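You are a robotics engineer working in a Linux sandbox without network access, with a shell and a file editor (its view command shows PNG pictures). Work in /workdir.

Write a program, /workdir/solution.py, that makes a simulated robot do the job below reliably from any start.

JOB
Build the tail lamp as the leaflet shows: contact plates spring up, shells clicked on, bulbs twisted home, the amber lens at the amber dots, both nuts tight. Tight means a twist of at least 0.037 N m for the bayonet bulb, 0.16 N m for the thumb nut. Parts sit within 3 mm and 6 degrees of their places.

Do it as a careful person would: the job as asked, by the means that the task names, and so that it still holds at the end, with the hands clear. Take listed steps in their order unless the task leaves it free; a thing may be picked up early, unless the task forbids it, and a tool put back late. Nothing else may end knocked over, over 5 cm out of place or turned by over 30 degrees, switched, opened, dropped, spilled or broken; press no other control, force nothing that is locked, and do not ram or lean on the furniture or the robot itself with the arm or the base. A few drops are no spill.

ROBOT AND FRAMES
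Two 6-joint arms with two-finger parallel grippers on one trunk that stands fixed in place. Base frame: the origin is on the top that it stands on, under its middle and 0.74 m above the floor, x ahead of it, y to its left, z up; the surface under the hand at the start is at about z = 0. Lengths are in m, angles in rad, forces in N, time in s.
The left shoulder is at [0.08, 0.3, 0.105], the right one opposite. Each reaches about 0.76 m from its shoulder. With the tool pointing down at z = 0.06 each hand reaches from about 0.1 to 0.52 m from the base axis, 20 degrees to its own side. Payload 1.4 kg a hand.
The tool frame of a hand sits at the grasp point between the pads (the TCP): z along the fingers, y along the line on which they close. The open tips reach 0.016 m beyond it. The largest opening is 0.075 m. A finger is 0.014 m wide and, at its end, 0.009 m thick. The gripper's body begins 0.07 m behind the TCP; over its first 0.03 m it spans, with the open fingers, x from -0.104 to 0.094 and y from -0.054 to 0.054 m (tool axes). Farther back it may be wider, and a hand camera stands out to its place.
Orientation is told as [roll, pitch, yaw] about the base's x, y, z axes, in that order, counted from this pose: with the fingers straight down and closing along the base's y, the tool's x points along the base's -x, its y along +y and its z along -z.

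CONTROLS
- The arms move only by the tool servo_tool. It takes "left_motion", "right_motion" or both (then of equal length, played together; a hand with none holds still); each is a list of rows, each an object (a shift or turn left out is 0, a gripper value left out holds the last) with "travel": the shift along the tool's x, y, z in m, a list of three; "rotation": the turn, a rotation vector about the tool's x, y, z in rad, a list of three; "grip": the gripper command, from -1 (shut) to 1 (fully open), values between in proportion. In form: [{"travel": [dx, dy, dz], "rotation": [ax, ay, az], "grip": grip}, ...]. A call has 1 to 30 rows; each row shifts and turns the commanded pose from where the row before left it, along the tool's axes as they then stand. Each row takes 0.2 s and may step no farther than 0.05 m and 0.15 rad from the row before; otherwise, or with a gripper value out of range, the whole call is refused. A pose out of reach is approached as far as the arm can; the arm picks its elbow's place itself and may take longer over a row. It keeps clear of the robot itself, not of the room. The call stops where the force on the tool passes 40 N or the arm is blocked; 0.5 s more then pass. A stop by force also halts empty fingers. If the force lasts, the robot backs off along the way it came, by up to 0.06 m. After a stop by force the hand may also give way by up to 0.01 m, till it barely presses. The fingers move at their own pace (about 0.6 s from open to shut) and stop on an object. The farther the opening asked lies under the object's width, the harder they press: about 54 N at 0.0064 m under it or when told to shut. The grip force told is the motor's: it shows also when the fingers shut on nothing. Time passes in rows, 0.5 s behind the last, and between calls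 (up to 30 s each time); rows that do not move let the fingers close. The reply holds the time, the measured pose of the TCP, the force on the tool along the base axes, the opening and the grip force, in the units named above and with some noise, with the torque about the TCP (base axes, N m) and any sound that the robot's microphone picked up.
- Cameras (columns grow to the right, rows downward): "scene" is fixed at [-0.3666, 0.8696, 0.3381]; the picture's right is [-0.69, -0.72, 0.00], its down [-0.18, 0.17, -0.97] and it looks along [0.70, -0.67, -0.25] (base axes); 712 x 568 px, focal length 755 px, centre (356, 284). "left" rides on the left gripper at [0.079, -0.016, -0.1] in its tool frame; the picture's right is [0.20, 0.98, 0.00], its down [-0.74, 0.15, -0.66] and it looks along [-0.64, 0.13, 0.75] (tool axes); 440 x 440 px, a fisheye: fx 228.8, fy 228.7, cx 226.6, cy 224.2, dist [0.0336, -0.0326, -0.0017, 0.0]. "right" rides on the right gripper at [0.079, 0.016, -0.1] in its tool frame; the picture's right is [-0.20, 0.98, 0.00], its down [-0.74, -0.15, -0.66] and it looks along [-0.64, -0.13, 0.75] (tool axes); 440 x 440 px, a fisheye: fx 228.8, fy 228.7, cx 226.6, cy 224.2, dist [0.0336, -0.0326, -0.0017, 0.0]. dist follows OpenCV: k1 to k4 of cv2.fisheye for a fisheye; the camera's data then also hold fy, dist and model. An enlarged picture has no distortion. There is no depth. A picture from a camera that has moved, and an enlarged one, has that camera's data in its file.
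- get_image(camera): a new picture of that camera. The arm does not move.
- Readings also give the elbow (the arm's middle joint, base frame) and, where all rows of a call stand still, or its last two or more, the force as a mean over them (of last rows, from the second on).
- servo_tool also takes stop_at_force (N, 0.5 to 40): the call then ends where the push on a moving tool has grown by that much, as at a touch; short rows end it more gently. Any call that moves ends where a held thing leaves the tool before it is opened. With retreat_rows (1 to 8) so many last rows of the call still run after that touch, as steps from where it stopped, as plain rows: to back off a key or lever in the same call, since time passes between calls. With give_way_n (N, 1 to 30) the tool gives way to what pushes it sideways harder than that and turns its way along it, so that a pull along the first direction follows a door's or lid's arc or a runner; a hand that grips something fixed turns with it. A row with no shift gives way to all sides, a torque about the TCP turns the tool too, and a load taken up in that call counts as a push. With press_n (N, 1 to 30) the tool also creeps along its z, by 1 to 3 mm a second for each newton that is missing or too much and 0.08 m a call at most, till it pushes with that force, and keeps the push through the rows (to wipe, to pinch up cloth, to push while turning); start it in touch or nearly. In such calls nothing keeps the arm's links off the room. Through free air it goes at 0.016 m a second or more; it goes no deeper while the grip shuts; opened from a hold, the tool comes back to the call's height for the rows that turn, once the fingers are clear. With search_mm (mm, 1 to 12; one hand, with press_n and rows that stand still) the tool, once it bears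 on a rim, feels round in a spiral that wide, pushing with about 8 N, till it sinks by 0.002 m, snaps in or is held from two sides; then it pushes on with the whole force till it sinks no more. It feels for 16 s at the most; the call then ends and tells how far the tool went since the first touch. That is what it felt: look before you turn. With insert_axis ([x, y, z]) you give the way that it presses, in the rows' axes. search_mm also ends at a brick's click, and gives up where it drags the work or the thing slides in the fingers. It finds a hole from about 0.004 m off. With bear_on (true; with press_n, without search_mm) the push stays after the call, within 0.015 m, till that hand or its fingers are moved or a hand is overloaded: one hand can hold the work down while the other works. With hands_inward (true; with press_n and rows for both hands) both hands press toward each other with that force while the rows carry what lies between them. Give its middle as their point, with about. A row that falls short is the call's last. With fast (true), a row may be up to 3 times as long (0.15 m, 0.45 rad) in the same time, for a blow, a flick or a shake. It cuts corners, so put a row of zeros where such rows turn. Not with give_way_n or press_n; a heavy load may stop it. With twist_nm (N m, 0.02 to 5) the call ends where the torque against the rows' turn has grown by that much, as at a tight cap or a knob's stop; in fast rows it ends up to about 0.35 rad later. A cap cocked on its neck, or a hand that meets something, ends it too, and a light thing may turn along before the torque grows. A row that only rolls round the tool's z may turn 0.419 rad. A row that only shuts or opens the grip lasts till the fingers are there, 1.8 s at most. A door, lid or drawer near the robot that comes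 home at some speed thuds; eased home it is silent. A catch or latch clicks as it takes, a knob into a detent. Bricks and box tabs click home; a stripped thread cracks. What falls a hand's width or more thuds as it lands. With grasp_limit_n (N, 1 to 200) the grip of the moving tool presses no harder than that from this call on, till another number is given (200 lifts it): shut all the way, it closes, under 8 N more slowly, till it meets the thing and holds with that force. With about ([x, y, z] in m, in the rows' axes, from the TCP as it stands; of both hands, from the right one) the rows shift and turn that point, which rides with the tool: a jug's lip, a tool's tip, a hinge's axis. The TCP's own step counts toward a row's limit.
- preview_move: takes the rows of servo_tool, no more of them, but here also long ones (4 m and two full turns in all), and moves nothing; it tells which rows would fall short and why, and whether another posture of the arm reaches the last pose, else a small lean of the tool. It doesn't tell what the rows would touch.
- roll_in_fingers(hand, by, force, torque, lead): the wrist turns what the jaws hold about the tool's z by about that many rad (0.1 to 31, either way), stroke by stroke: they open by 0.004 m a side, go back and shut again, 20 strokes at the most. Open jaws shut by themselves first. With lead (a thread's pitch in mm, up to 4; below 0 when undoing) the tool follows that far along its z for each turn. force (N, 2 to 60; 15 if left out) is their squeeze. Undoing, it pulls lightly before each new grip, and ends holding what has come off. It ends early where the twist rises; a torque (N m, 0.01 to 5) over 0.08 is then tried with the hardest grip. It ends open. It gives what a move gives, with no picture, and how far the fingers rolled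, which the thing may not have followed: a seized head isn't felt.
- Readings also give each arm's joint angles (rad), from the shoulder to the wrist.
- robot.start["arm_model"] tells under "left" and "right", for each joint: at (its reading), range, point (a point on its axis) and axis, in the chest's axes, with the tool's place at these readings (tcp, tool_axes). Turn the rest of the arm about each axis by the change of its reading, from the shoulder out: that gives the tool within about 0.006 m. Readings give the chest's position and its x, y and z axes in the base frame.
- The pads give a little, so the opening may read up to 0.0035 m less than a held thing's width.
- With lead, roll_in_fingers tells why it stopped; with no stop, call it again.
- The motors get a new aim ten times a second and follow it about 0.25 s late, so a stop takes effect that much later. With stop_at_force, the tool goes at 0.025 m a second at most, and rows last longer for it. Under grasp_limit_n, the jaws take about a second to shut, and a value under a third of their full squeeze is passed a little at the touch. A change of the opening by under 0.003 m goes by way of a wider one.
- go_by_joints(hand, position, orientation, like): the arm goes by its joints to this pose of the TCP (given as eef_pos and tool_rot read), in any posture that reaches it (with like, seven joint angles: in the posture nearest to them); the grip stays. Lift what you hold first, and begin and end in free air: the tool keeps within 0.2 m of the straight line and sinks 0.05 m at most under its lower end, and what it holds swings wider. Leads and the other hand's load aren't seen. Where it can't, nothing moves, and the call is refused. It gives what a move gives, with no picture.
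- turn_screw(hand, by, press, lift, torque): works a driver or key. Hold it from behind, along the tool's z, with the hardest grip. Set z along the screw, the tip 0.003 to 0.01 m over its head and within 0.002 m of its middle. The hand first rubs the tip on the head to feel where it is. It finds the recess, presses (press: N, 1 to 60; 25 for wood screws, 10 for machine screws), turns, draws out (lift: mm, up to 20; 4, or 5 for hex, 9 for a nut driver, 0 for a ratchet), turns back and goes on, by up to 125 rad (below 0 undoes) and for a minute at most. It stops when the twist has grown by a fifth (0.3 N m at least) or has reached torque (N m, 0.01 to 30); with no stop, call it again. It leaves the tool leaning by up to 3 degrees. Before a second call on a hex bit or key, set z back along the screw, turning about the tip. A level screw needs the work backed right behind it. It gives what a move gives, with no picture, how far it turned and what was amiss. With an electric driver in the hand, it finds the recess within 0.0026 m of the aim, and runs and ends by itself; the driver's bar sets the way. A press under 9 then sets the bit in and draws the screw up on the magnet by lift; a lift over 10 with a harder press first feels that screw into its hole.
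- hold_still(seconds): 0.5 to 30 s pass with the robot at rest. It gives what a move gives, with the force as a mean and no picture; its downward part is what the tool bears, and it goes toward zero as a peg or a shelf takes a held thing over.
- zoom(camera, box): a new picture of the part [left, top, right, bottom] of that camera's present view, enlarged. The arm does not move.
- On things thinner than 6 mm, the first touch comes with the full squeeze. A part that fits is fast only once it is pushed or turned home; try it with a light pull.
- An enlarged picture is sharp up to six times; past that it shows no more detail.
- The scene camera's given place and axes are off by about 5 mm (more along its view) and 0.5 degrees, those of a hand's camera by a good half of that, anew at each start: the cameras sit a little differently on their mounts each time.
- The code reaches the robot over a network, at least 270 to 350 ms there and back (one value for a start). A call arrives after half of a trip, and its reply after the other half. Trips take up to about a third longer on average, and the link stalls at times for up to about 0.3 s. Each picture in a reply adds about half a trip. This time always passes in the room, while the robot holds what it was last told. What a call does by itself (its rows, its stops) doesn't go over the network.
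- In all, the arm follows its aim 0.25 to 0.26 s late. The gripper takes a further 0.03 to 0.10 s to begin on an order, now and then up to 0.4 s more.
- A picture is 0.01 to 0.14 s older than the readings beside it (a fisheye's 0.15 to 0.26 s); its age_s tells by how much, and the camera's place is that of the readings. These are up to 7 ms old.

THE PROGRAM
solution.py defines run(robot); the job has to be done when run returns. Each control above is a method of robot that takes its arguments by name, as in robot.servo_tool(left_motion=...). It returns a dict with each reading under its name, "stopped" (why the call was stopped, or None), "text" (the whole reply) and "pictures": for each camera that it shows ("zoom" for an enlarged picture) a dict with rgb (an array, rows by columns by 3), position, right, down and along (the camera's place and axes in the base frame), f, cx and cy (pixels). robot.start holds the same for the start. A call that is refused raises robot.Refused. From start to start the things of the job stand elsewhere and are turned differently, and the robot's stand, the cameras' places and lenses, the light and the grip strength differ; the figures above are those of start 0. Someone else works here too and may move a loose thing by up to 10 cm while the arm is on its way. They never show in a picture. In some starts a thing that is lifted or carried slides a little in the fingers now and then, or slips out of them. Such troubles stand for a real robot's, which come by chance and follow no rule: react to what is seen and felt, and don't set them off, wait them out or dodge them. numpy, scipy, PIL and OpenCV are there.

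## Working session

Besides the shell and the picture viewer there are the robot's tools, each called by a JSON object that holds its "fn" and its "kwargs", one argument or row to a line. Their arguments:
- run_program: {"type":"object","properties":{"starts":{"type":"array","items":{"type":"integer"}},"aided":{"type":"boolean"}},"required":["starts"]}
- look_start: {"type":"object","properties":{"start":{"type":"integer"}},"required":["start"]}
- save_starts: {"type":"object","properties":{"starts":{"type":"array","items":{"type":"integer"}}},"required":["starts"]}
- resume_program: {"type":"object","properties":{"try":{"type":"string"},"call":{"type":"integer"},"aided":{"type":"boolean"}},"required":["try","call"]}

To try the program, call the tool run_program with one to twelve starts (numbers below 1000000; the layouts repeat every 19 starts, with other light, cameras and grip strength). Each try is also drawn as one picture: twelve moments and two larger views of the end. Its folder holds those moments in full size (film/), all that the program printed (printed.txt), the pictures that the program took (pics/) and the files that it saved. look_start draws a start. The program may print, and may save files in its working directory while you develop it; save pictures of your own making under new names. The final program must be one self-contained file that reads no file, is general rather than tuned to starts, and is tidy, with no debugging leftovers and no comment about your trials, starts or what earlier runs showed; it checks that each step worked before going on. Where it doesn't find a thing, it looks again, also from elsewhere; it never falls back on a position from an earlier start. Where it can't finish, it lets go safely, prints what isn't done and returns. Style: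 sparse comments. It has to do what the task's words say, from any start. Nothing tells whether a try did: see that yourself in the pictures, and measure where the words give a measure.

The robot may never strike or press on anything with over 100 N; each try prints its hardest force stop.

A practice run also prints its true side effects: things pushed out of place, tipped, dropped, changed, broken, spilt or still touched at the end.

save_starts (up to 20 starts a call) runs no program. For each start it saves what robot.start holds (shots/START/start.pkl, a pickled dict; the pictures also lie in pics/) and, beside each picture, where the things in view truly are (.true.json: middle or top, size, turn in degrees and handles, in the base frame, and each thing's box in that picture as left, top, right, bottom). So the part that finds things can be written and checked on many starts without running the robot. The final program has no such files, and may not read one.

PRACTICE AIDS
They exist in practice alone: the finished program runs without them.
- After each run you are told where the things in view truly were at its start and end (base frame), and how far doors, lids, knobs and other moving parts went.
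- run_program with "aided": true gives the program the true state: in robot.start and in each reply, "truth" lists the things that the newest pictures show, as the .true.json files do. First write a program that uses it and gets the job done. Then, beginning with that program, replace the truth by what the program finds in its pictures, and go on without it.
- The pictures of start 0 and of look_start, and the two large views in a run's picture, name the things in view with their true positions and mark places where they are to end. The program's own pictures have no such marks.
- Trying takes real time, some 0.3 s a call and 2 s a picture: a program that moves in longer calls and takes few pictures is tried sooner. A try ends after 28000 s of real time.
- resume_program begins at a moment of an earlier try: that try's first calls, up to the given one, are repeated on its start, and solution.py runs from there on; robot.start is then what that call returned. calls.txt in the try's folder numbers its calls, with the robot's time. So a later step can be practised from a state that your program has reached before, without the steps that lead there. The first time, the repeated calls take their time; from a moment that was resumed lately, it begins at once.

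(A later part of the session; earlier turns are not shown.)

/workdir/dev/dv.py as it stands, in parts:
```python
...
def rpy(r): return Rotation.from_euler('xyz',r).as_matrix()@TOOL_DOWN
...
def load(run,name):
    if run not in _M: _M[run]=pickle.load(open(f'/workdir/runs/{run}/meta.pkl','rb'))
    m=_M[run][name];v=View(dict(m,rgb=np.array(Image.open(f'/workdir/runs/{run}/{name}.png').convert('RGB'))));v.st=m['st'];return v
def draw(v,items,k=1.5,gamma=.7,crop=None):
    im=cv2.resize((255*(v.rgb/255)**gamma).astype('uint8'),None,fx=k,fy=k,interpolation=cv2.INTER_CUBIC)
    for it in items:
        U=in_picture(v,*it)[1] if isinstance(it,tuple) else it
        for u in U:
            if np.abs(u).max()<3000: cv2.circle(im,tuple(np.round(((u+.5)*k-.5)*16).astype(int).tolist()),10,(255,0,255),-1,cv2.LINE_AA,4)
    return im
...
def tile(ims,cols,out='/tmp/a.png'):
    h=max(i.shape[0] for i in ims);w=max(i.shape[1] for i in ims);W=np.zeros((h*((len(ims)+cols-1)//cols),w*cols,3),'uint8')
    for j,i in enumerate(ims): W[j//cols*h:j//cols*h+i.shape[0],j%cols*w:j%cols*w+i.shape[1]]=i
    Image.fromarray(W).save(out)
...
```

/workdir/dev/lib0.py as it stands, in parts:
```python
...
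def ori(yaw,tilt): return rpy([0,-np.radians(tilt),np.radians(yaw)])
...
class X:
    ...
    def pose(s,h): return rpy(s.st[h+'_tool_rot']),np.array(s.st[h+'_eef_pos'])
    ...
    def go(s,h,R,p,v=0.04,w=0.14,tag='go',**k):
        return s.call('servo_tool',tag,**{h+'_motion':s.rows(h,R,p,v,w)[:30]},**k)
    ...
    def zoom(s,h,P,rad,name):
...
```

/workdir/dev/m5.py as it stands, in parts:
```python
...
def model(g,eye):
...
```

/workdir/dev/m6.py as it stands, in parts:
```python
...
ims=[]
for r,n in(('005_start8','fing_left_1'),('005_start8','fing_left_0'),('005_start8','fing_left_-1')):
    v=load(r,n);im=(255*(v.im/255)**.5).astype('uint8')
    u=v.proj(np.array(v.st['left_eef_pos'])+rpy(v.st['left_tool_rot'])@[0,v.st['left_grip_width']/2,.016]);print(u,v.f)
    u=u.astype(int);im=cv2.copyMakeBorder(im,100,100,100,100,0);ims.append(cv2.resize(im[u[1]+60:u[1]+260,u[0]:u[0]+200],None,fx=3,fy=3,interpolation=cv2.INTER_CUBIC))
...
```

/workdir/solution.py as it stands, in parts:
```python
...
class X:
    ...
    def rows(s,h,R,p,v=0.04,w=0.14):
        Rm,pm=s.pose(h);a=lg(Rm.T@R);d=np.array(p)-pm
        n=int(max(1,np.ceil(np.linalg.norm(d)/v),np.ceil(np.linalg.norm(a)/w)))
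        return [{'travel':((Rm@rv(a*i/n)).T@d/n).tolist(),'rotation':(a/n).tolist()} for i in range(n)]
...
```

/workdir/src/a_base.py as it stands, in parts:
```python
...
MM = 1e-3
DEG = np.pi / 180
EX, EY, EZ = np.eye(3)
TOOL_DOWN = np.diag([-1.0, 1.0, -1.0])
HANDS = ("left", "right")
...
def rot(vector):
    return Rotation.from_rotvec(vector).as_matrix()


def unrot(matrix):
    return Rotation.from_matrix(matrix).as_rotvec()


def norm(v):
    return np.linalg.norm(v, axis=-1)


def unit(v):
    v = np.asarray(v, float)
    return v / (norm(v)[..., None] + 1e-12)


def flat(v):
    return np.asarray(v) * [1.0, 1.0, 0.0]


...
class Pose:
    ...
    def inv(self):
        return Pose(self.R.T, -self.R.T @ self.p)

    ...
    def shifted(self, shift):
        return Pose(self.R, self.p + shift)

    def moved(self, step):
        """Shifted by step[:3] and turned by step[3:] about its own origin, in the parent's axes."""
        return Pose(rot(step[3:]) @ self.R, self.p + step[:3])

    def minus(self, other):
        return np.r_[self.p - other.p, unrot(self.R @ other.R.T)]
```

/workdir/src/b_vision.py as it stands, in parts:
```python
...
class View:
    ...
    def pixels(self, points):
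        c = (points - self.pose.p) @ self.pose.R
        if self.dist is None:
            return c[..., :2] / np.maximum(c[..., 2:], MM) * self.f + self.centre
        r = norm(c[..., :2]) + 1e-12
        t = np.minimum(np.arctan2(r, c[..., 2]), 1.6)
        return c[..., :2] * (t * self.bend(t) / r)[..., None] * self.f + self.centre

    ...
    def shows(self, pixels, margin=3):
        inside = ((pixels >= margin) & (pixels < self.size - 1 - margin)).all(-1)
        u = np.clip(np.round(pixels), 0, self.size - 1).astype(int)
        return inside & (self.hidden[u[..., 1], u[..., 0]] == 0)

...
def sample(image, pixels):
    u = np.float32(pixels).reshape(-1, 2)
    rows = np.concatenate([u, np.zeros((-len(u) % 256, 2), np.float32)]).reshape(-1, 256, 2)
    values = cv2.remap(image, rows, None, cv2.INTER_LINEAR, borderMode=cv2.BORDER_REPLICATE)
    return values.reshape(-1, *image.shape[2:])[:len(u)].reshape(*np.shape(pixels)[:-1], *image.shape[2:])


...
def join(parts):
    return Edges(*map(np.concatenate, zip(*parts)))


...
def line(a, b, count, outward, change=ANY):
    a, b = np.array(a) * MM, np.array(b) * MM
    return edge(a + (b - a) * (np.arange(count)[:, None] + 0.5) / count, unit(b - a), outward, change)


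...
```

View /tmp/a.png

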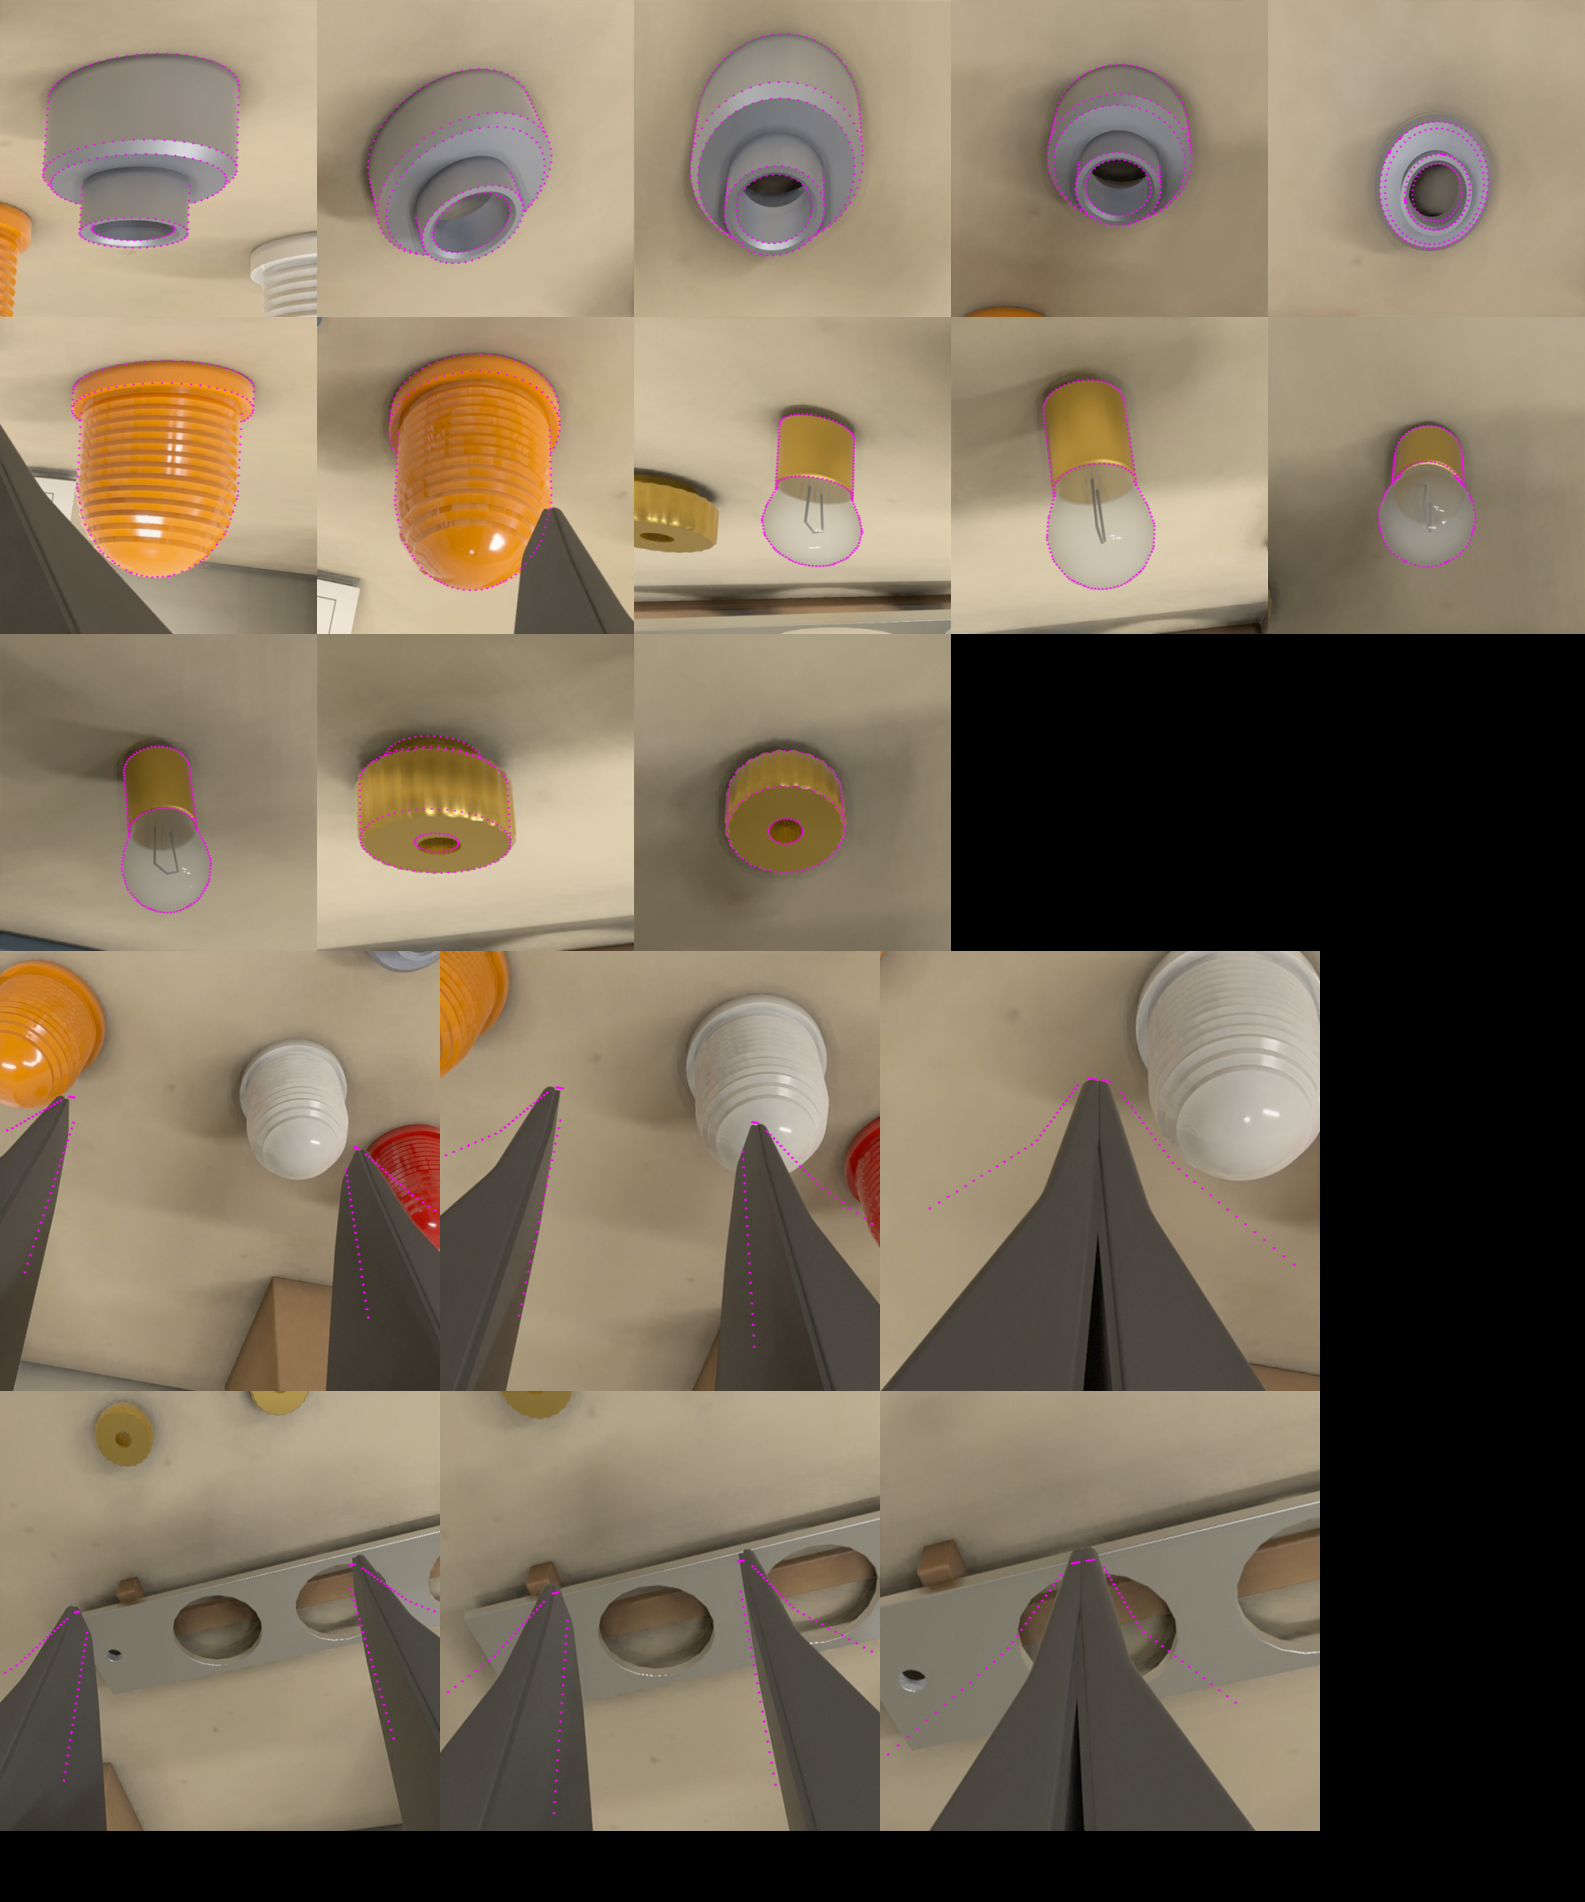

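```bash
cd /workdir/dev; cat > m8.py <<'E'
from dv import *
from scipy.optimize import least_squares
def verts(g): return dict(a=(g['w0'],g['t0'],14),k=(g['w1'],g['t1'],g['z1']),o=(g['w2'],g['t2'],g['z2']),b0=(-g['b0'],g['y0'],15),b1=(-g['b1'],g['y1'],-30))
def edges(g,w):
    out=[];w=w+2*g['gap']*(w>1)
    for k in(-1,1):
        V=lambda x,y,z:(x,k*(y+w/2),z);v=verts(g)
        out+=[line(V(*v['a']),V(*v['k']),14,k*EY),line(V(*v['k']),V(*v['o']),14,k*EY),line(V(g['wt'],0.8,16),V(g['wt'],1.8,16),6,EZ)]
        if w>20: out+=[line(V(*v['b0']),V(*v['b1']),22,-k*EY)]
    return join(out)
g=dict(w0=2.5,t0=2.6,w1=5,t1=6.5,z1=-12,w2=8,t2=14,z2=-35,wt=2.5,b0=3,y0=0,b1=14,y1=0,gap=1.)
mount={('8','left'):[-4.3,2,-3.1],('8','right'):[2.2,3.2,-2.6],('13','right'):[4.4,-3.1,-1.9]}
obs=[]
for i,((s,h),d) in enumerate(mount.items()):
    for gr in(1,0,-1):
        v=load('005_start'+s,f'fing_{h}_{gr}');T=Pose(rpy(v.st[h+'_tool_rot']),v.st[h+'_eef_pos']);v.base=(T.inv@v.told).shifted(np.array(d)*MM)
        im=v.smooth;m=np.uint8((im.max(2)<np.percentile(im[380:].max(2),30)+32)&(im.max(2)-im.min(2)<22));m=cv2.morphologyEx(m,cv2.MORPH_OPEN,np.ones((3,3)))
        n,l=cv2.connectedComponents(m);m=np.uint8(np.isin(l,[k for k in np.unique(l[-1]) if k]));m=cv2.morphologyEx(m,cv2.MORPH_CLOSE,np.ones((5,5)))
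        v.sd=cv2.GaussianBlur(cv2.distanceTransform(1-m,2,5)-cv2.distanceTransform(m,2,5),(0,0),1);obs.append((v,i,v.st[h+'_grip_width']*1000))
names=list(g);from scipy.ndimage import map_coordinates as mc
def f(x):
    gg=dict(zip(names,x));o=[(x[:len(names)]-list(g.values()))/4]
    for v,i,w in obs:
        m=x[len(names)+6*i:][:6];v.pose=v.base.moved(m*[MM,MM,MM,DEG,DEG,DEG]);u=v.pixels(edges(gg,w).points)
        o.append(mc(v.sd,u.T[::-1],order=1,mode='nearest')*v.shows(u))
    o.append((x[len(names):].reshape(3,6)/[1.5,1.5,2.5,.2,.2,.2]).ravel())
    return np.concatenate(o)
x=np.r_[list(g.values()),np.zeros(18)]
for sc in(5,2,.7): x=least_squares(f,x,loss='cauchy',f_scale=sc,diff_step=None).x
r=f(x);g2=dict(zip(names,x));print({k:round(float(v),2) for k,v in g2.items()});print(x[len(names):].reshape(3,6),np.median(np.abs(r)))
tile([draw(v,[v.pixels(edges(g2,w).points)],k=.9) for v,i,w in obs[:3]+obs[6:]],3)
E
python3 m8.py
```

```text
{'w0': 6.16, 't0': 1.43, 'w1': 6.73, 't1': 6.53, 'z1': -15.18, 'w2': 6.96, 't2': 11.88, 'z2': -28.28, 'wt': 3.92, 'b0': 4.88, 'y0': -0.85, 'b1': 38.78, 'y1': -0.06, 'gap': 1.04}
[[ 0.75  0.54  0.64  0.07  0.27 -0.26]
 [ 1.55 -0.91 -0.43 -0.13 -1.01  0.13]
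 [ 0.52  1.02 -3.75 -0.3  -0.46  0.04]] 0.47095492482185364
```

View /tmp/a.png

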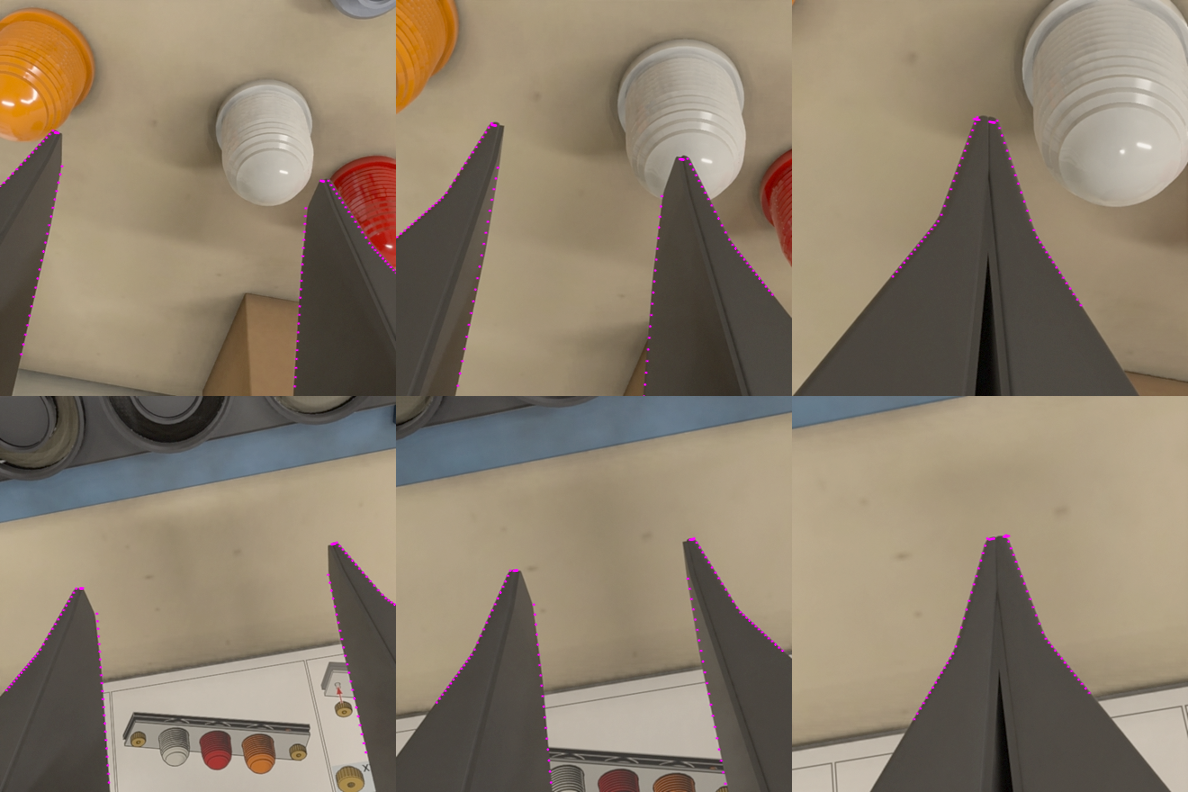

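```bash
cd /workdir
cat > dev/e4.py <<'E'
def run(robot):
    x=X(robot)
    x.go('left',ori(0,0),[.24,.1,.12]);x.go('left',ori(0,0),[.24,.1,.12])
    x.go('right',ori(80,50),[.22,-.1,.16]);x.go('right',ori(90,50),[.24,-.08,.16])
    for n,yaw in(('a',0),('b',-90),('c',-150)):
        x.go('left',ori(yaw,0),[.24,.1,.12]);x.go('left',ori(yaw,0),[.24,.1,.12])
        R,p=x.pose('left');x.zoom('right',p+[0,0,.07],.15,n);x.zoom('right',p+[0,0,.015],.055,n+'2')
E
cat dev/lib0.py dev/e4.py > solution.py
```

```text
(no output)
```

{"fn": "run_program", "kwargs": {
  "starts": [8]
}}

```text
start 8: the program ran to its end; ended at 22 s after 16 calls; force stops 0; side effects: none; picture: runs/007_start8/film.png
truly, at the start (base frame, m): bulb contact plate middle [0.253, 0.395, 0.008], turned 66.0 degrees; bulb contact plate middle [0.193, 0.299, 0.007], turned -34.0 degrees; bulb contact plate middle [0.28, 0.182, 0.007], turned 26.0 degrees; amber lens middle [0.437, 0.219, 0.031], turned 136.0 degrees; red lens middle [0.465, 0.417, 0.031], turned -100.0 degrees; white lens middle [0.44, 0.339, 0.031], turned 105.0 degrees; bezel middle [0.486, -0.251, 0.017], turned -88.0 degrees; socket shell middle [0.353, 0.353, 0.017], turned 82.0 degrees; bayonet bulb middle [0.223, -0.144, 0.019], turned -94.0 degrees; socket shell middle [0.216, 0.147, 0.017], turned 60.0 degrees; bayonet bulb middle [0.339, -0.217, 0.019], turned 16.0 degrees; socket shell middle [0.34, 0.252, 0.017], turned 49.0 degrees; bayonet bulb middle [0.222, -0.447, 0.019], turned -34.0 degrees; thumb nut middle [0.383, -0.331, 0.008], turned -19.0 degrees; thumb nut middle [0.378, -0.265, 0.008], turned -159.0 degrees; bezel rest middle [0.486, -0.251, 0.007], turned -88.0 degrees
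truly, at the end (base frame, m): bulb contact plate middle [0.253, 0.395, 0.008], turned 66.0 degrees; bulb contact plate middle [0.193, 0.299, 0.007], turned -34.0 degrees; bulb contact plate middle [0.28, 0.182, 0.007], turned 26.0 degrees; amber lens middle [0.437, 0.219, 0.031], turned 136.0 degrees; red lens middle [0.465, 0.417, 0.031], turned -100.0 degrees; white lens middle [0.44, 0.339, 0.031], turned 105.0 degrees; bezel middle [0.486, -0.251, 0.017], turned -88.0 degrees; socket shell middle [0.353, 0.353, 0.017], turned 82.0 degrees; bayonet bulb middle [0.223, -0.144, 0.019], turned -94.0 degrees; socket shell middle [0.216, 0.147, 0.017], turned 60.0 degrees; socket shell middle [0.34, 0.252, 0.017], turned 49.0 degrees; bayonet bulb middle [0.222, -0.447, 0.019], turned -34.0 degrees; thumb nut middle [0.383, -0.331, 0.008], turned -19.0 degrees; tail lamp back middle [0.36, 0.0, 0.022], turned -90.0 degrees; plate board middle [0.262, 0.292, 0.009], turned -100.0 degrees; bulb block middle [0.26, -0.275, 0.009], turned -90.0 degrees
```

```bash
cd /workdir/dev; cat > m9.py <<'E'
from dv import *
ims=[]
for n,ax in(('a',0),('b',1),('a2',0)):
    v=load('007_start8',n);T=Pose(rpy(v.st['left_tool_rot']),v.st['left_eef_pos']);ppm=2.6 if len(n)==1 else 6.5;half=130 if len(n)==1 else 52
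    a=np.arange(-half,half,1/ppm);z=np.arange(30-2*half,30,1/ppm)
    P=T(np.eye(3)[ax]*a[None,:,None]*MM+EZ*z[:,None,None]*MM+(np.array([0,-.0375,0]) if n=='a2' else 0))
    im=(255*(sample(v.rgb,v.pixels(P))/255)**.5).astype('uint8');st=20 if len(n)==1 else 10
    for k in range(-200,200,st):
        for l in range(-240,100,st): cv2.drawMarker(im,(int((k+half)*ppm),int((l-30+2*half)*ppm)),(255,0,255) if k and l else (0,255,255),cv2.MARKER_CROSS,5)
    ims.append(im)
tile(ims,3)
E
python3 m9.py; grep "\['" ../runs/007_start8/log.txt | cut -c1-300
```

```text
(no output)
```

View /tmp/a.png

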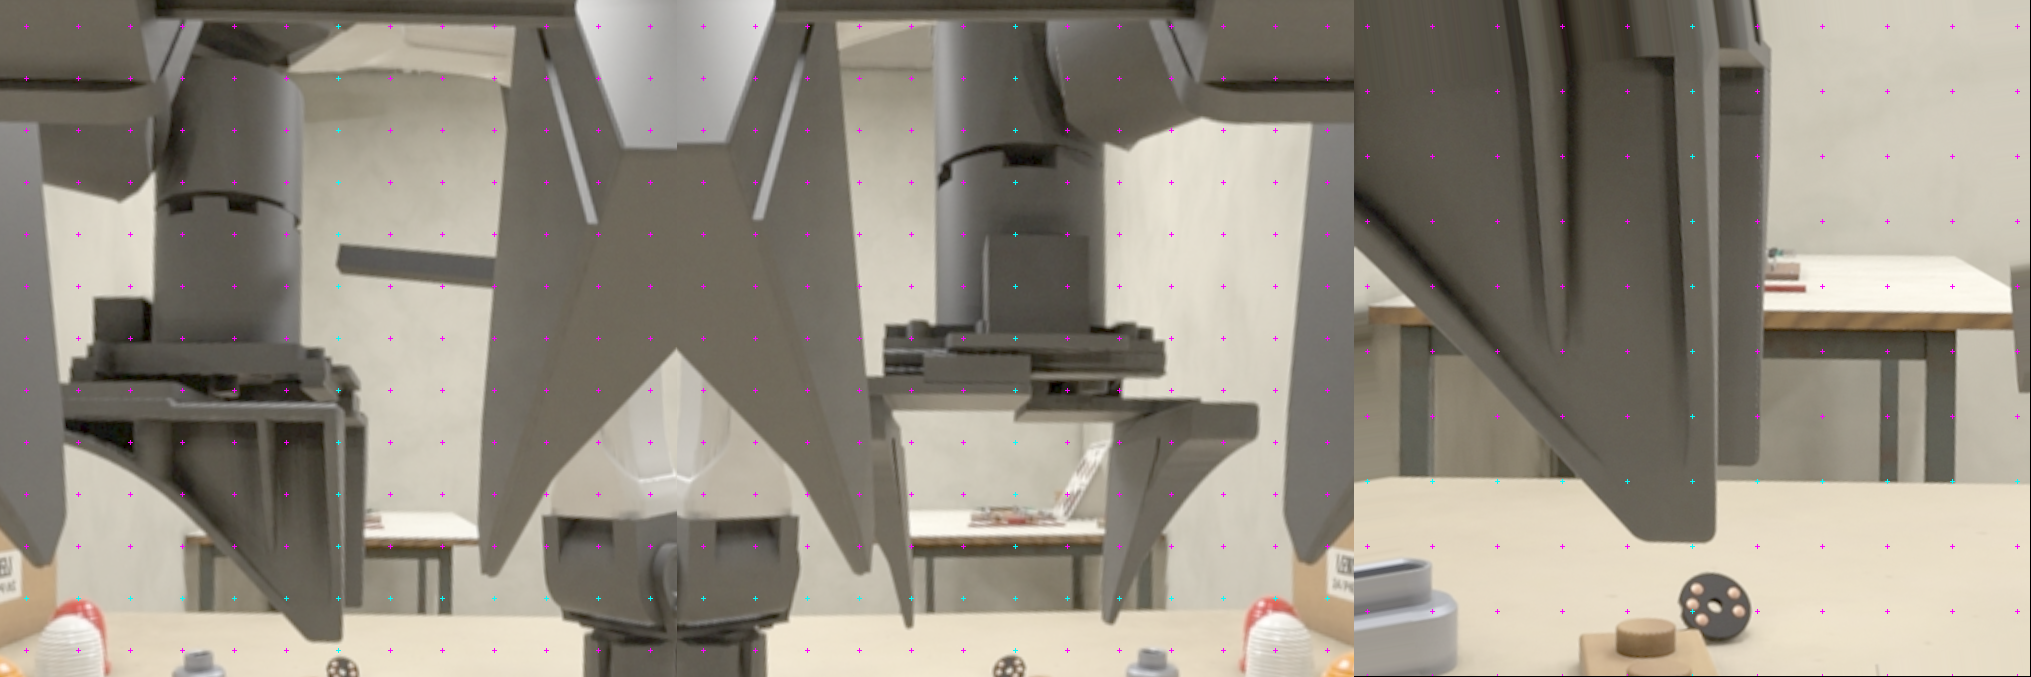

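```bash
cd /workdir
cat > src/e_kin.py <<'E'
# ---------------------------------------------------------------- kinematics

class Linkage:
    """Closed-form kinematics. Joints: swing, shoulder, elbow, wrist pitch, wrist side, roll."""

    def __init__(self, model, chest):
        used = [i for i, (low, high) in enumerate(model["range"]) if high > low]
        points, axes = np.array(model["point"])[used] + chest, np.array(model["axis"])[used]
        tool = Pose(np.array(model["tool_axes"]).T, np.array(model["tcp"]) + chest)
        wrist = points[5] + axes[5] * ((points[4] - points[5]) @ axes[5])
        self.base = flat(points[0])
        self.shoulder = np.array([norm(flat(points[1]) - self.base), points[1][2]])
        self.lengths = norm(np.diff([*points[1:4], wrist], axis=0))
        self.wrist = tool.inv(wrist)
        zero = self.joints(tool.R, tool.p) - np.array(model["at"])[used]
        self.limits = np.array(model["range"])[used] + zero[:, None]
        self.limits[[0, 4, 5]] = np.outer(np.minimum(np.ptp(self.limits[[0, 4, 5]], axis=1) / 2, 2.5), [-1, 1])

    def joints(self, R, p):
        """Joint angles for tool poses (arrays of them too); not a number where out of reach."""
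        w = p + R @ self.wrist - self.base
        swing = np.arctan2(w[..., 1], w[..., 0])
        out = unit(flat(w))
        across, z = np.cross(EZ, out), R[..., 2]
        side = np.arcsin(np.clip((z * across).sum(-1), -1, 1))
        pitch = np.pi - np.arctan2((z * out).sum(-1), -z[..., 2])
        roll = np.arctan2((R[..., 0] * across).sum(-1), (R[..., 1] * across).sum(-1))
        upper, fore, hand = self.lengths
        r = norm(flat(w)) - hand * np.sin(pitch) - self.shoulder[0]
        h = w[..., 2] - hand * np.cos(pitch) - self.shoulder[1]
        cosine = (r * r + h * h - upper ** 2 - fore ** 2) / (2 * upper * fore)
        elbow = np.arccos(np.where(np.abs(cosine) < 1, cosine, np.nan))
        shoulder = np.arctan2(r, h) - np.arctan2(fore * np.sin(elbow), upper + fore * np.cos(elbow))
        return np.stack([swing, shoulder, elbow, pitch - shoulder - elbow, side, roll], -1)

    def chain(self, q):
        """Tool axes and place, and a point on and the axis of each joint."""
        q = np.asarray(q)[..., None]
        out = np.cos(q[..., 0, :]) * EX + np.sin(q[..., 0, :]) * EY
        across = np.cross(EZ, out)
        points = [self.base + 0 * out, self.base + out * self.shoulder[0] + EZ * self.shoulder[1]]
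        for i, length in enumerate(self.lengths):
            pitch = q[..., 1:i + 2, :].sum(-2)
            link = out * np.sin(pitch) + EZ * np.cos(pitch)
            points.append(points[-1] + length * link)
        side, roll = q[..., 4, :], q[..., 5, :]
        x, z = np.cross(across, link), link * np.cos(side) + across * np.sin(side)
        y = np.cross(z, x)
        R = np.stack([x * np.cos(roll) + y * np.sin(roll), y * np.cos(roll) - x * np.sin(roll), z], -1)
        axes = np.stack([EZ + 0 * out, across, across, across, -x, z], -2)
        return R, points[-1] - R @ self.wrist, np.stack(points + points[-1:], -2), axes

    def pose(self, q):
        return Pose(*self.chain(q)[:2])

    def jacobian(self, q):
        _, p, points, axes = self.chain(q)
        return np.vstack([np.cross(axes, p - points).T, axes.T])

    def margin(self, q):
        """How far (rad) the joints are from their ends and the elbow from straight."""
        room = np.minimum(q - self.limits[:, 0], self.limits[:, 1] - q).min(-1)
        return np.nan_to_num(np.minimum(room, (q[..., 2] - 0.3) / 2), nan=-9.0)


E
cat > dev/e5.py <<'E'
import pickle
def run(robot):
    st=robot.start;K=Linkage(st['arm_model']['left'],np.array(st['chest position']));L=[]
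    P=lambda r:Pose(Rotation.from_euler('xyz',r['left_tool_rot']).as_matrix()@TOOL_DOWN,r['left_eef_pos'])
    cmd=[P(st)]
    def go(tag,T,n=1,**k):
        d=T.minus(cmd[0]);rows=[];c=cmd[0]
        for i in range(n):
            nx=cmd[0].moved(d*(i+1)/n);s=c.inv@nx;rows.append(dict(travel=s.p.tolist(),rotation=unrot(s.R).tolist()));c=nx
        r=robot.servo_tool(left_motion=rows,**k);cmd[0]=T;L.append((tag,T.R,T.p,{a:b for a,b in r.items() if a!='pictures'}));pickle.dump(L,open('id.pkl','wb'))
    def hold(s):
        r=robot.hold_still(seconds=s);L.append(('hold',cmd[0].R,cmd[0].p,{a:b for a,b in r.items() if a!='pictures'}))
    A=Pose(rot([0,0,-.5])@TOOL_DOWN,[.36,.12,.09])
    go('far',A,8);hold(.5);hold(2);go('zero',A);go('zero',A,4)
    for d,n in(([0,0,-20],2),([0,0,20],2),([0,0,-5],1),([0,0,-5],1),([0,0,-5],1),([0,0,15],8),([0,0,-15],8),([5,0,0],1),([5,0,0],1),([-3,0,0],1),([-3,0,0],3),([0,5,0],1),([0,-3,0],1),([0,-2,0],1),([0,1,0],1),([0,0,-2],1),([0,0,-2],1),([0,0,-2],1),([1,0,0],1),([-1,0,0],1),([-1,0,0],1),([0,0,20],1)):
        go(str(d)+str(n),cmd[0].shifted(np.array(d)*MM),n)
    hold(1)
    go('stopf',cmd[0].shifted([0,0,-.015]),3,stop_at_force=20)
    go('up',cmd[0].shifted([0,0,.015]),3,stop_at_force=20)
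    for a in(10,-10,-2,2,1,1):
        go('rz%d'%a,cmd[0].moved(np.r_[0,0,0,0,0,a*DEG]),2)
    for a in(2,-2,-1,1):
        go('rx%d'%a,cmd[0].moved(np.r_[0,0,0,a*DEG,0,0]),1)
    for i in range(3):
        B=Pose(rot([0,0,-.5+.3*i])@rot([0,-.2,0])@TOOL_DOWN,[.3,.25,.13]);go('B',B,6);go('A+',A.shifted([0,0,.01]),6);go('A',A,3);go('A-',A.shifted([0,0,-.005]),1)
    pickle.dump(L,open('id.pkl','wb'))
E
cat src/a_base.py src/e_kin.py dev/e5.py > solution.py; cd dev; python3 - <<'E'
from dv import *
s=pickle.load(open('../shots/1/start.pkl','rb'))
for h in HANDS:
    K=Linkage(s['arm_model'][h],np.array(s['chest position']));print(K.base,K.shoulder*1000,K.lengths*1000,K.wrist*1000,K.limits.T)
    M=pickle.load(open('../runs/005_start8/meta.pkl','rb'))
    for n in [f'jig_{h}_3',f'jig_{h}_4']:
        st=M[n]['st'];T=Pose(rpy(st[h+'_tool_rot']),st[h+'_eef_pos']);q=K.joints(T.R,T.p);print(q,st[h+'_joint angles'],K.pose(q).minus(T)*1000)
    J=K.jacobian(q);print(np.abs(np.array([K.pose(q+1e-6*e).minus(K.pose(q))*1e6 for e in np.eye(6)]).T-J).max())
E
```

```text
[0.06 0.3  0.  ] [ 20.05 105.  ] [264.04 252.22  73.97] [ -43.99   -0.05 -166.34] [[-2.5  -1.54 -0.2  -1.3  -1.54 -2.06]
 [ 2.5   2.06  2.81  1.78  1.54  2.06]]
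[-0.92  0.17  1.45  1.25 -0.12  1.05] [0.92, 0.171, 0.0, 1.688, 1.005, 1.45, -1.052] [-0.  0. -0.  0.  0.  0.]
[-0.56  0.37  1.2   1.41 -0.14  1.09] [0.559, 0.375, 0.0, 1.442, 1.168, 1.428, -1.087] [-0.  0.  0.  0.  0.  0.]
1.6798083041225098e-07
[ 0.06 -0.3   0.  ] [ 20. 105.] [264.06 252.23  74.  ] [ -43.98    0.05 -166.29] [[-2.5  -1.54 -0.21 -1.3  -1.54 -2.06]
 [ 2.5   2.06  2.81  1.78  1.54  2.06]]
[0.5  0.68 0.83 1.54 0.24 0.42] [0.504, 0.682, 0.0, 1.068, 1.297, 1.332, 0.421] [ 0. -0. -0. -0. -0. -0.]
[0.59 0.22 1.56 1.21 0.27 0.95] [0.592, 0.22, 0.0, 1.799, 0.972, 1.297, 0.946] [ 0. -0. -0. -0. -0. -0.]
1.3916288843507374e-07
```

{"fn": "run_program", "kwargs": {
  "starts": [8]
}}

```text
start 8: the program ran to its end; ended at 74 s after 52 calls; force stops 0; side effects: none; picture: runs/008_start8/film.png
truly, at the start (base frame, m): bulb contact plate middle [0.253, 0.395, 0.008], turned 66.0 degrees; bulb contact plate middle [0.193, 0.299, 0.007], turned -34.0 degrees; bulb contact plate middle [0.28, 0.182, 0.007], turned 26.0 degrees; amber lens middle [0.437, 0.219, 0.031], turned 136.0 degrees; red lens middle [0.465, 0.417, 0.031], turned -100.0 degrees; white lens middle [0.44, 0.339, 0.031], turned 105.0 degrees; bezel middle [0.486, -0.251, 0.017], turned -88.0 degrees; socket shell middle [0.353, 0.353, 0.017], turned 82.0 degrees; bayonet bulb middle [0.223, -0.144, 0.019], turned -94.0 degrees; socket shell middle [0.216, 0.147, 0.017], turned 60.0 degrees; bayonet bulb middle [0.339, -0.217, 0.019], turned 16.0 degrees; socket shell middle [0.34, 0.252, 0.017], turned 49.0 degrees; bayonet bulb middle [0.222, -0.447, 0.019], turned -34.0 degrees; thumb nut middle [0.383, -0.331, 0.008], turned -19.0 degrees; thumb nut middle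 [0.378, -0.265, 0.008], turned -159.0 degrees; bezel rest middle [0.486, -0.251, 0.007], turned -88.0 degrees
truly, at the end (base frame, m): bulb contact plate middle [0.253, 0.395, 0.008], turned 66.0 degrees; bulb contact plate middle [0.193, 0.299, 0.007], turned -34.0 degrees; bulb contact plate middle [0.28, 0.182, 0.007], turned 26.0 degrees; amber lens middle [0.437, 0.219, 0.031], turned 136.0 degrees; red lens middle [0.465, 0.417, 0.031], turned -100.0 degrees; white lens middle [0.44, 0.339, 0.031], turned 105.0 degrees; bezel middle [0.486, -0.251, 0.017], turned -88.0 degrees; socket shell middle [0.353, 0.353, 0.017], turned 82.0 degrees; bayonet bulb middle [0.223, -0.144, 0.019], turned -94.0 degrees; socket shell middle [0.216, 0.147, 0.017], turned 60.0 degrees; bayonet bulb middle [0.339, -0.217, 0.019], turned 16.0 degrees; socket shell middle [0.34, 0.252, 0.017], turned 49.0 degrees; bayonet bulb middle [0.222, -0.447, 0.019], turned -34.0 degrees; thumb nut middle [0.383, -0.331, 0.008], turned -19.0 degrees; thumb nut middle [0.378, -0.265, 0.008], turned -159.0 degrees; tail lamp back middle [0.36, 0.0, 0.022], turned -90.0 degrees
```

```bash
cd /workdir/dev; cat > m10.py <<'E'
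from dv import *
np.set_printoptions(precision=1)
L=pickle.load(open('../runs/008_start8/id.pkl','rb'));s=pickle.load(open('../shots/8/start.pkl','rb'));K=Linkage(s['arm_model']['left'],np.array(s['chest position']));q0=None;t0=0
for tag,R,p,r in L:
    T=Pose(rpy(r['left_tool_rot']),r['left_eef_pos']);qc=K.joints(R,p);q=K.joints(T.R,T.p);q0=qc if q0 is None else q0
    print(tag.ljust(13),'%.1f'%(r['t']-t0),(T.p-p)*1000,'dq',(qc-q0)/DEG,'e',(q-qc)/DEG,np.round(r['left_wrist_force']).astype(int));q0=qc;t0=r['t']
E
python3 m10.py
```

```text
far           2.5 [-3.4 -0.7  0.3] dq [0. 0. 0. 0. 0. 0.] e [-0.3 -0.3  0.5  0.1 -0.2  0.2] [-6  4 -2]
hold          1.4 [-2.5 -1.   0.5] dq [0. 0. 0. 0. 0. 0.] e [-0.3 -0.2  0.3  0.1 -0.2  0.2] [-6  3 -2]
hold          2.9 [-2.3 -1.1  0.5] dq [0. 0. 0. 0. 0. 0.] e [-0.3 -0.2  0.2  0.2 -0.2  0.2] [-6  3 -2]
zero          1.1 [-2.2 -1.1  0.5] dq [0. 0. 0. 0. 0. 0.] e [-0.3 -0.2  0.1  0.2 -0.2  0.2] [-4  3 -1]
zero          1.7 [-2.2 -1.1  0.5] dq [0. 0. 0. 0. 0. 0.] e [-0.3 -0.2  0.1  0.2 -0.2  0.2] [-4  3 -1]
[0, 0, -20]2  1.2 [-3.9 -0.3  2.4] dq [ 0.   0.3  4.  -4.4  0.   0. ] e [-0.3 -0.2 -0.2  1.  -0.2  0.2] [0 1 1]
[0, 0, 20]2   1.3 [ 0.8 -3.  -3.8] dq [ 0.  -0.3 -4.   4.4  0.   0. ] e [-0.3  0.2  0.6 -1.1 -0.2  0.1] [-2  1 -3]
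[0, 0, -5]1   1.0 [-1.2 -1.   0.2] dq [ 0.   0.1  1.1 -1.1  0.   0. ] e [-0.1  0.  -0.1  0.2 -0.2  0.1] [0 0 1]
[0, 0, -5]1   1.1 [-3.7  0.4 -1.2] dq [ 0.   0.1  1.  -1.1  0.   0. ] e [-0.2  0.   0.4  0.4 -0.2  0.1] [ 5 -3  2]
[0, 0, -5]1   1.1 [-3.1  0.5  0. ] dq [ 0.   0.1  1.  -1.1  0.   0. ] e [-0.1 -0.2  0.4  0.3 -0.2  0.2] [ 3 -3  2]
[0, 0, 15]8   2.4 [ 1.9 -1.  -0.5] dq [ 0.  -0.2 -3.1  3.3  0.   0. ] e [ 0.1  0.1 -0.1 -0.4 -0.2  0.2] [-5  2 -2]
[0, 0, -15]8  2.5 [-1.5 -0.3  1.4] dq [ 0.   0.2  3.1 -3.3  0.   0. ] e [-0.1 -0.1 -0.2  0.5 -0.2  0.2] [0 0 2]
[5, 0, 0]1    1.1 [-0.8 -1.6  0.9] dq [ 0.4  1.  -1.5  0.5  0.   0.4] e [-0.2 -0.1 -0.1  0.  -0.2 -0.2] [-5  3 -1]
[5, 0, 0]1    1.1 [ 0.4 -3.4  0. ] dq [ 0.4  1.  -1.6  0.5  0.   0.4] e [-0.3 -0.  -0.  -0.5 -0.2 -0.5] [-6  3 -1]
[-3, 0, 0]1   1.0 [ 0.6 -2.5 -1.4] dq [-0.2 -0.6  0.9 -0.3  0.  -0.2] e [-0.2  0.6 -0.5  0.1 -0.2 -0.3] [ 6 -4  2]
[-3, 0, 0]3   1.5 [ 0.  -0.7 -1. ] dq [-0.2 -0.6  0.9 -0.3  0.  -0.2] e [ 0.   0.4 -0.3  0.2 -0.2 -0.1] [ 6 -4  1]
[0, 5, 0]1    1.1 [-1.9 -1.4 -1.1] dq [ 0.6 -0.6  0.9 -0.3  0.   0.6] e [-0.2  0.5 -0.3  0.5 -0.2 -0.7] [ 6 -5  0]
[0, -3, 0]1   1.1 [-2.2 -0.6 -0.8] dq [-0.4  0.4 -0.5  0.2  0.  -0.4] e [-0.1  0.2 -0.   0.4 -0.2 -0.3] [-3  2 -3]
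[0, -2, 0]1   1.0 [-2.2 -0.1 -0.4] dq [-0.2  0.2 -0.4  0.1  0.  -0.2] e [-0.1 -0.   0.2  0.2 -0.2 -0. ] [-4  3 -2]
[0, 1, 0]1    1.1 [-1.2 -0.9  0.5] dq [ 0.1 -0.1  0.2 -0.1  0.   0.1] e [-0.1  0.  -0.1  0.3 -0.2 -0.2] [-1  1 -1]
[0, 0, -2]1   1.1 [-1.6 -1.   1.8] dq [ 0.   0.   0.4 -0.4  0.   0. ] e [-0.1  0.  -0.4  0.7 -0.2 -0.2] [ 1 -1  1]
[0, 0, -2]1   1.1 [-1.8 -0.6  1.9] dq [ 0.   0.   0.4 -0.4  0.   0. ] e [-0.1  0.1 -0.4  0.8 -0.2 -0.2] [ 2 -2  2]
[0, 0, -2]1   1.0 [-2.6  0.2  1.3] dq [ 0.   0.   0.4 -0.4  0.   0. ] e [-0.1 -0.1 -0.1  0.7 -0.2 -0.2] [2 0 1]
[1, 0, 0]1    1.1 [-2.5  0.3  1. ] dq [ 0.1  0.2 -0.3  0.1  0.   0.1] e [-0.  -0.2  0.1  0.5 -0.2 -0.2] [-6  3 -1]
[-1, 0, 0]1   1.1 [-1.7 -0.2  0.2] dq [-0.1 -0.2  0.3 -0.1  0.  -0.1] e [-0.1  0.  -0.   0.3 -0.2 -0.2] [ 1 -1  1]
[-1, 0, 0]1   1.0 [-1.  -0.1 -0.1] dq [-0.1 -0.2  0.3 -0.1  0.  -0.1] e [ 0.   0.2 -0.2  0.4 -0.2 -0.1] [ 3 -2  2]
[0, 0, 20]1   1.1 [ 1.4 -2.1 -5. ] dq [ 0.  -0.3 -4.   4.4  0.   0. ] e [-0.1  0.2  0.8 -1.4 -0.2 -0.1] [ 0  0 -3]
hold          1.9 [-0.1 -0.8 -3.9] dq [0. 0. 0. 0. 0. 0.] e [-0.   0.1  0.7 -0.8 -0.2 -0.1] [-1  0 -3]
stopf         1.5 [-2.4  0.4  0.8] dq [ 0.   0.2  3.1 -3.3  0.   0. ] e [-0.  -0.  -0.   0.6 -0.2 -0.1] [ 2 -2  2]
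up            1.4 [ 0.8 -1.6 -2.1] dq [ 0.  -0.2 -3.1  3.3  0.   0. ] e [-0.   0.2  0.2 -0.5 -0.2 -0.1] [-1  0 -3]
rz10          1.3 [ 1.  -0.3 -1.5] dq [ 1.1 -0.2  0.3 -0.1  0.  -8.9] e [-0.1  0.3 -0.1 -0.2 -0.2  1.4] [ 5 -3 -1]
rz-10         1.3 [ 0.2 -0.4 -1.8] dq [-1.1  0.2 -0.3  0.1  0.   8.9] e [ 0.2  0.1  0.3 -0.4 -0.2 -1.2] [ 3 -2  1]
rz-2          1.2 [ 0.  -0.4 -1.6] dq [-0.2  0.  -0.   0.   0.   1.8] e [ 0.1  0.1  0.3 -0.3 -0.2 -0.7] [ 5 -2  0]
rz2           1.3 [-0.1  0.3 -2. ] dq [ 0.2 -0.   0.  -0.   0.  -1.8] e [ 0.   0.1  0.4 -0.3 -0.2  0.9] [ 6 -3  0]
rz1           1.3 [-1.4 -0.2 -1. ] dq [ 0.1 -0.   0.  -0.   0.  -0.9] e [-0.1 -0.4  0.8 -0.5 -0.2  0.7] [ 6 -3  1]
rz1           1.3 [ 0.1 -0.4 -0.4] dq [ 0.1 -0.   0.  -0.   0.  -0.9] e [-0.1 -0.1  0.2 -0.3 -0.2  0.7] [-4  2 -3]
rx2           1.0 [ 0.7 -1.8  0. ] dq [-0.7  1.  -1.4  1.4  1.7 -0.7] e [ 0.1 -0.4  0.5 -0.9 -0.8  0.8] [-6  4 -2]
rx-2          1.1 [-1.8  1.  -1.4] dq [ 0.7 -1.   1.4 -1.4 -1.7  0.7] e [-0.3  0.5 -0.2  0.7  0.6 -0.1] [ 5 -4  1]
rx-1          1.1 [-1.5  1.5 -1.4] dq [ 0.4 -0.5  0.7 -0.7 -0.9  0.4] e [-0.2  0.2  0.1  0.3  0.7 -0.5] [ 6 -4  1]
rx1           1.1 [-0.4 -1.3 -0.6] dq [-0.4  0.5 -0.7  0.7  0.9 -0.4] e [-0.1 -0.2  0.4 -0.5 -0.3 -0.1] [-6  4 -2]
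B             2.0 [-0.4  2.  -1.4] dq [ 17.7 -34.8  31.1  -7.3  -3.2  19.4] e [ 0.  -0.   0.3 -0.2  0.9 -1.2] [ 2 -1  2]
A+            2.1 [ 3.5 -0.9  1. ] dq [-18.3  34.3 -32.8   9.6   3.2 -18. ] e [ 0.2 -0.5  0.3 -1.1 -0.4  1. ] [-3  2 -2]
A             1.5 [-2.3  0.3  3. ] dq [ 0.   0.   2.2 -2.3  0.   0. ] e [ 0.  -0.3 -0.3  0.8 -0.4  0.3] [-1  0  3]
A-            1.0 [-3.6  1.3  2.4] dq [ 0.   0.1  1.1 -1.1  0.   0. ] e [ 0.  -0.3  0.   0.9 -0.4  0.4] [1 0 2]
B             2.1 [-0.3  0.5  1.3] dq [ 19.  -34.4  29.6  -6.7   0.1   1.8] e [-0.1  0.2 -0.5  0.6  0.4 -0.6] [3 0 2]
A+            2.1 [ 2.5 -1.  -0.3] dq [-19.   34.3 -32.9  10.   -0.1  -1.8] e [-0.  -0.7  0.9 -1.5  0.2 -0.1] [-5  3 -2]
A             1.4 [-1.1  0.8  2.3] dq [ 0.   0.   2.2 -2.3  0.   0. ] e [-0.1 -0.3 -0.   0.4  0.3 -0.2] [0 0 2]
A-            1.1 [-1.5  1.6  1.9] dq [ 0.   0.1  1.1 -1.1  0.   0. ] e [-0.  -0.3  0.   0.5  0.3 -0.2] [0 0 2]
B             2.2 [-0.5  0.3 -0.7] dq [ 19.6 -34.3  29.5  -6.2   3.3 -14.4] e [ 0.2  0.4 -0.2  0.3 -0.5  1.1] [3 0 1]
A+            2.1 [ 3.8 -1.6  2.1] dq [-19.6  34.3 -32.8   9.5  -3.3  14.4] e [-0.   0.2 -0.9 -0.1  0.5 -0.8] [-6  4 -2]
A             1.5 [-0.7  0.9  3.1] dq [ 0.   0.   2.2 -2.3  0.   0. ] e [-0.1  0.1 -0.9  1.1  0.5 -0.6] [ 1 -1  1]
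A-            1.1 [-0.1  1.4  3.5] dq [ 0.   0.1  1.1 -1.1  0.   0. ] e [ 0.   0.1 -0.9  1.1  0.5 -0.5] [0 0 2]
```

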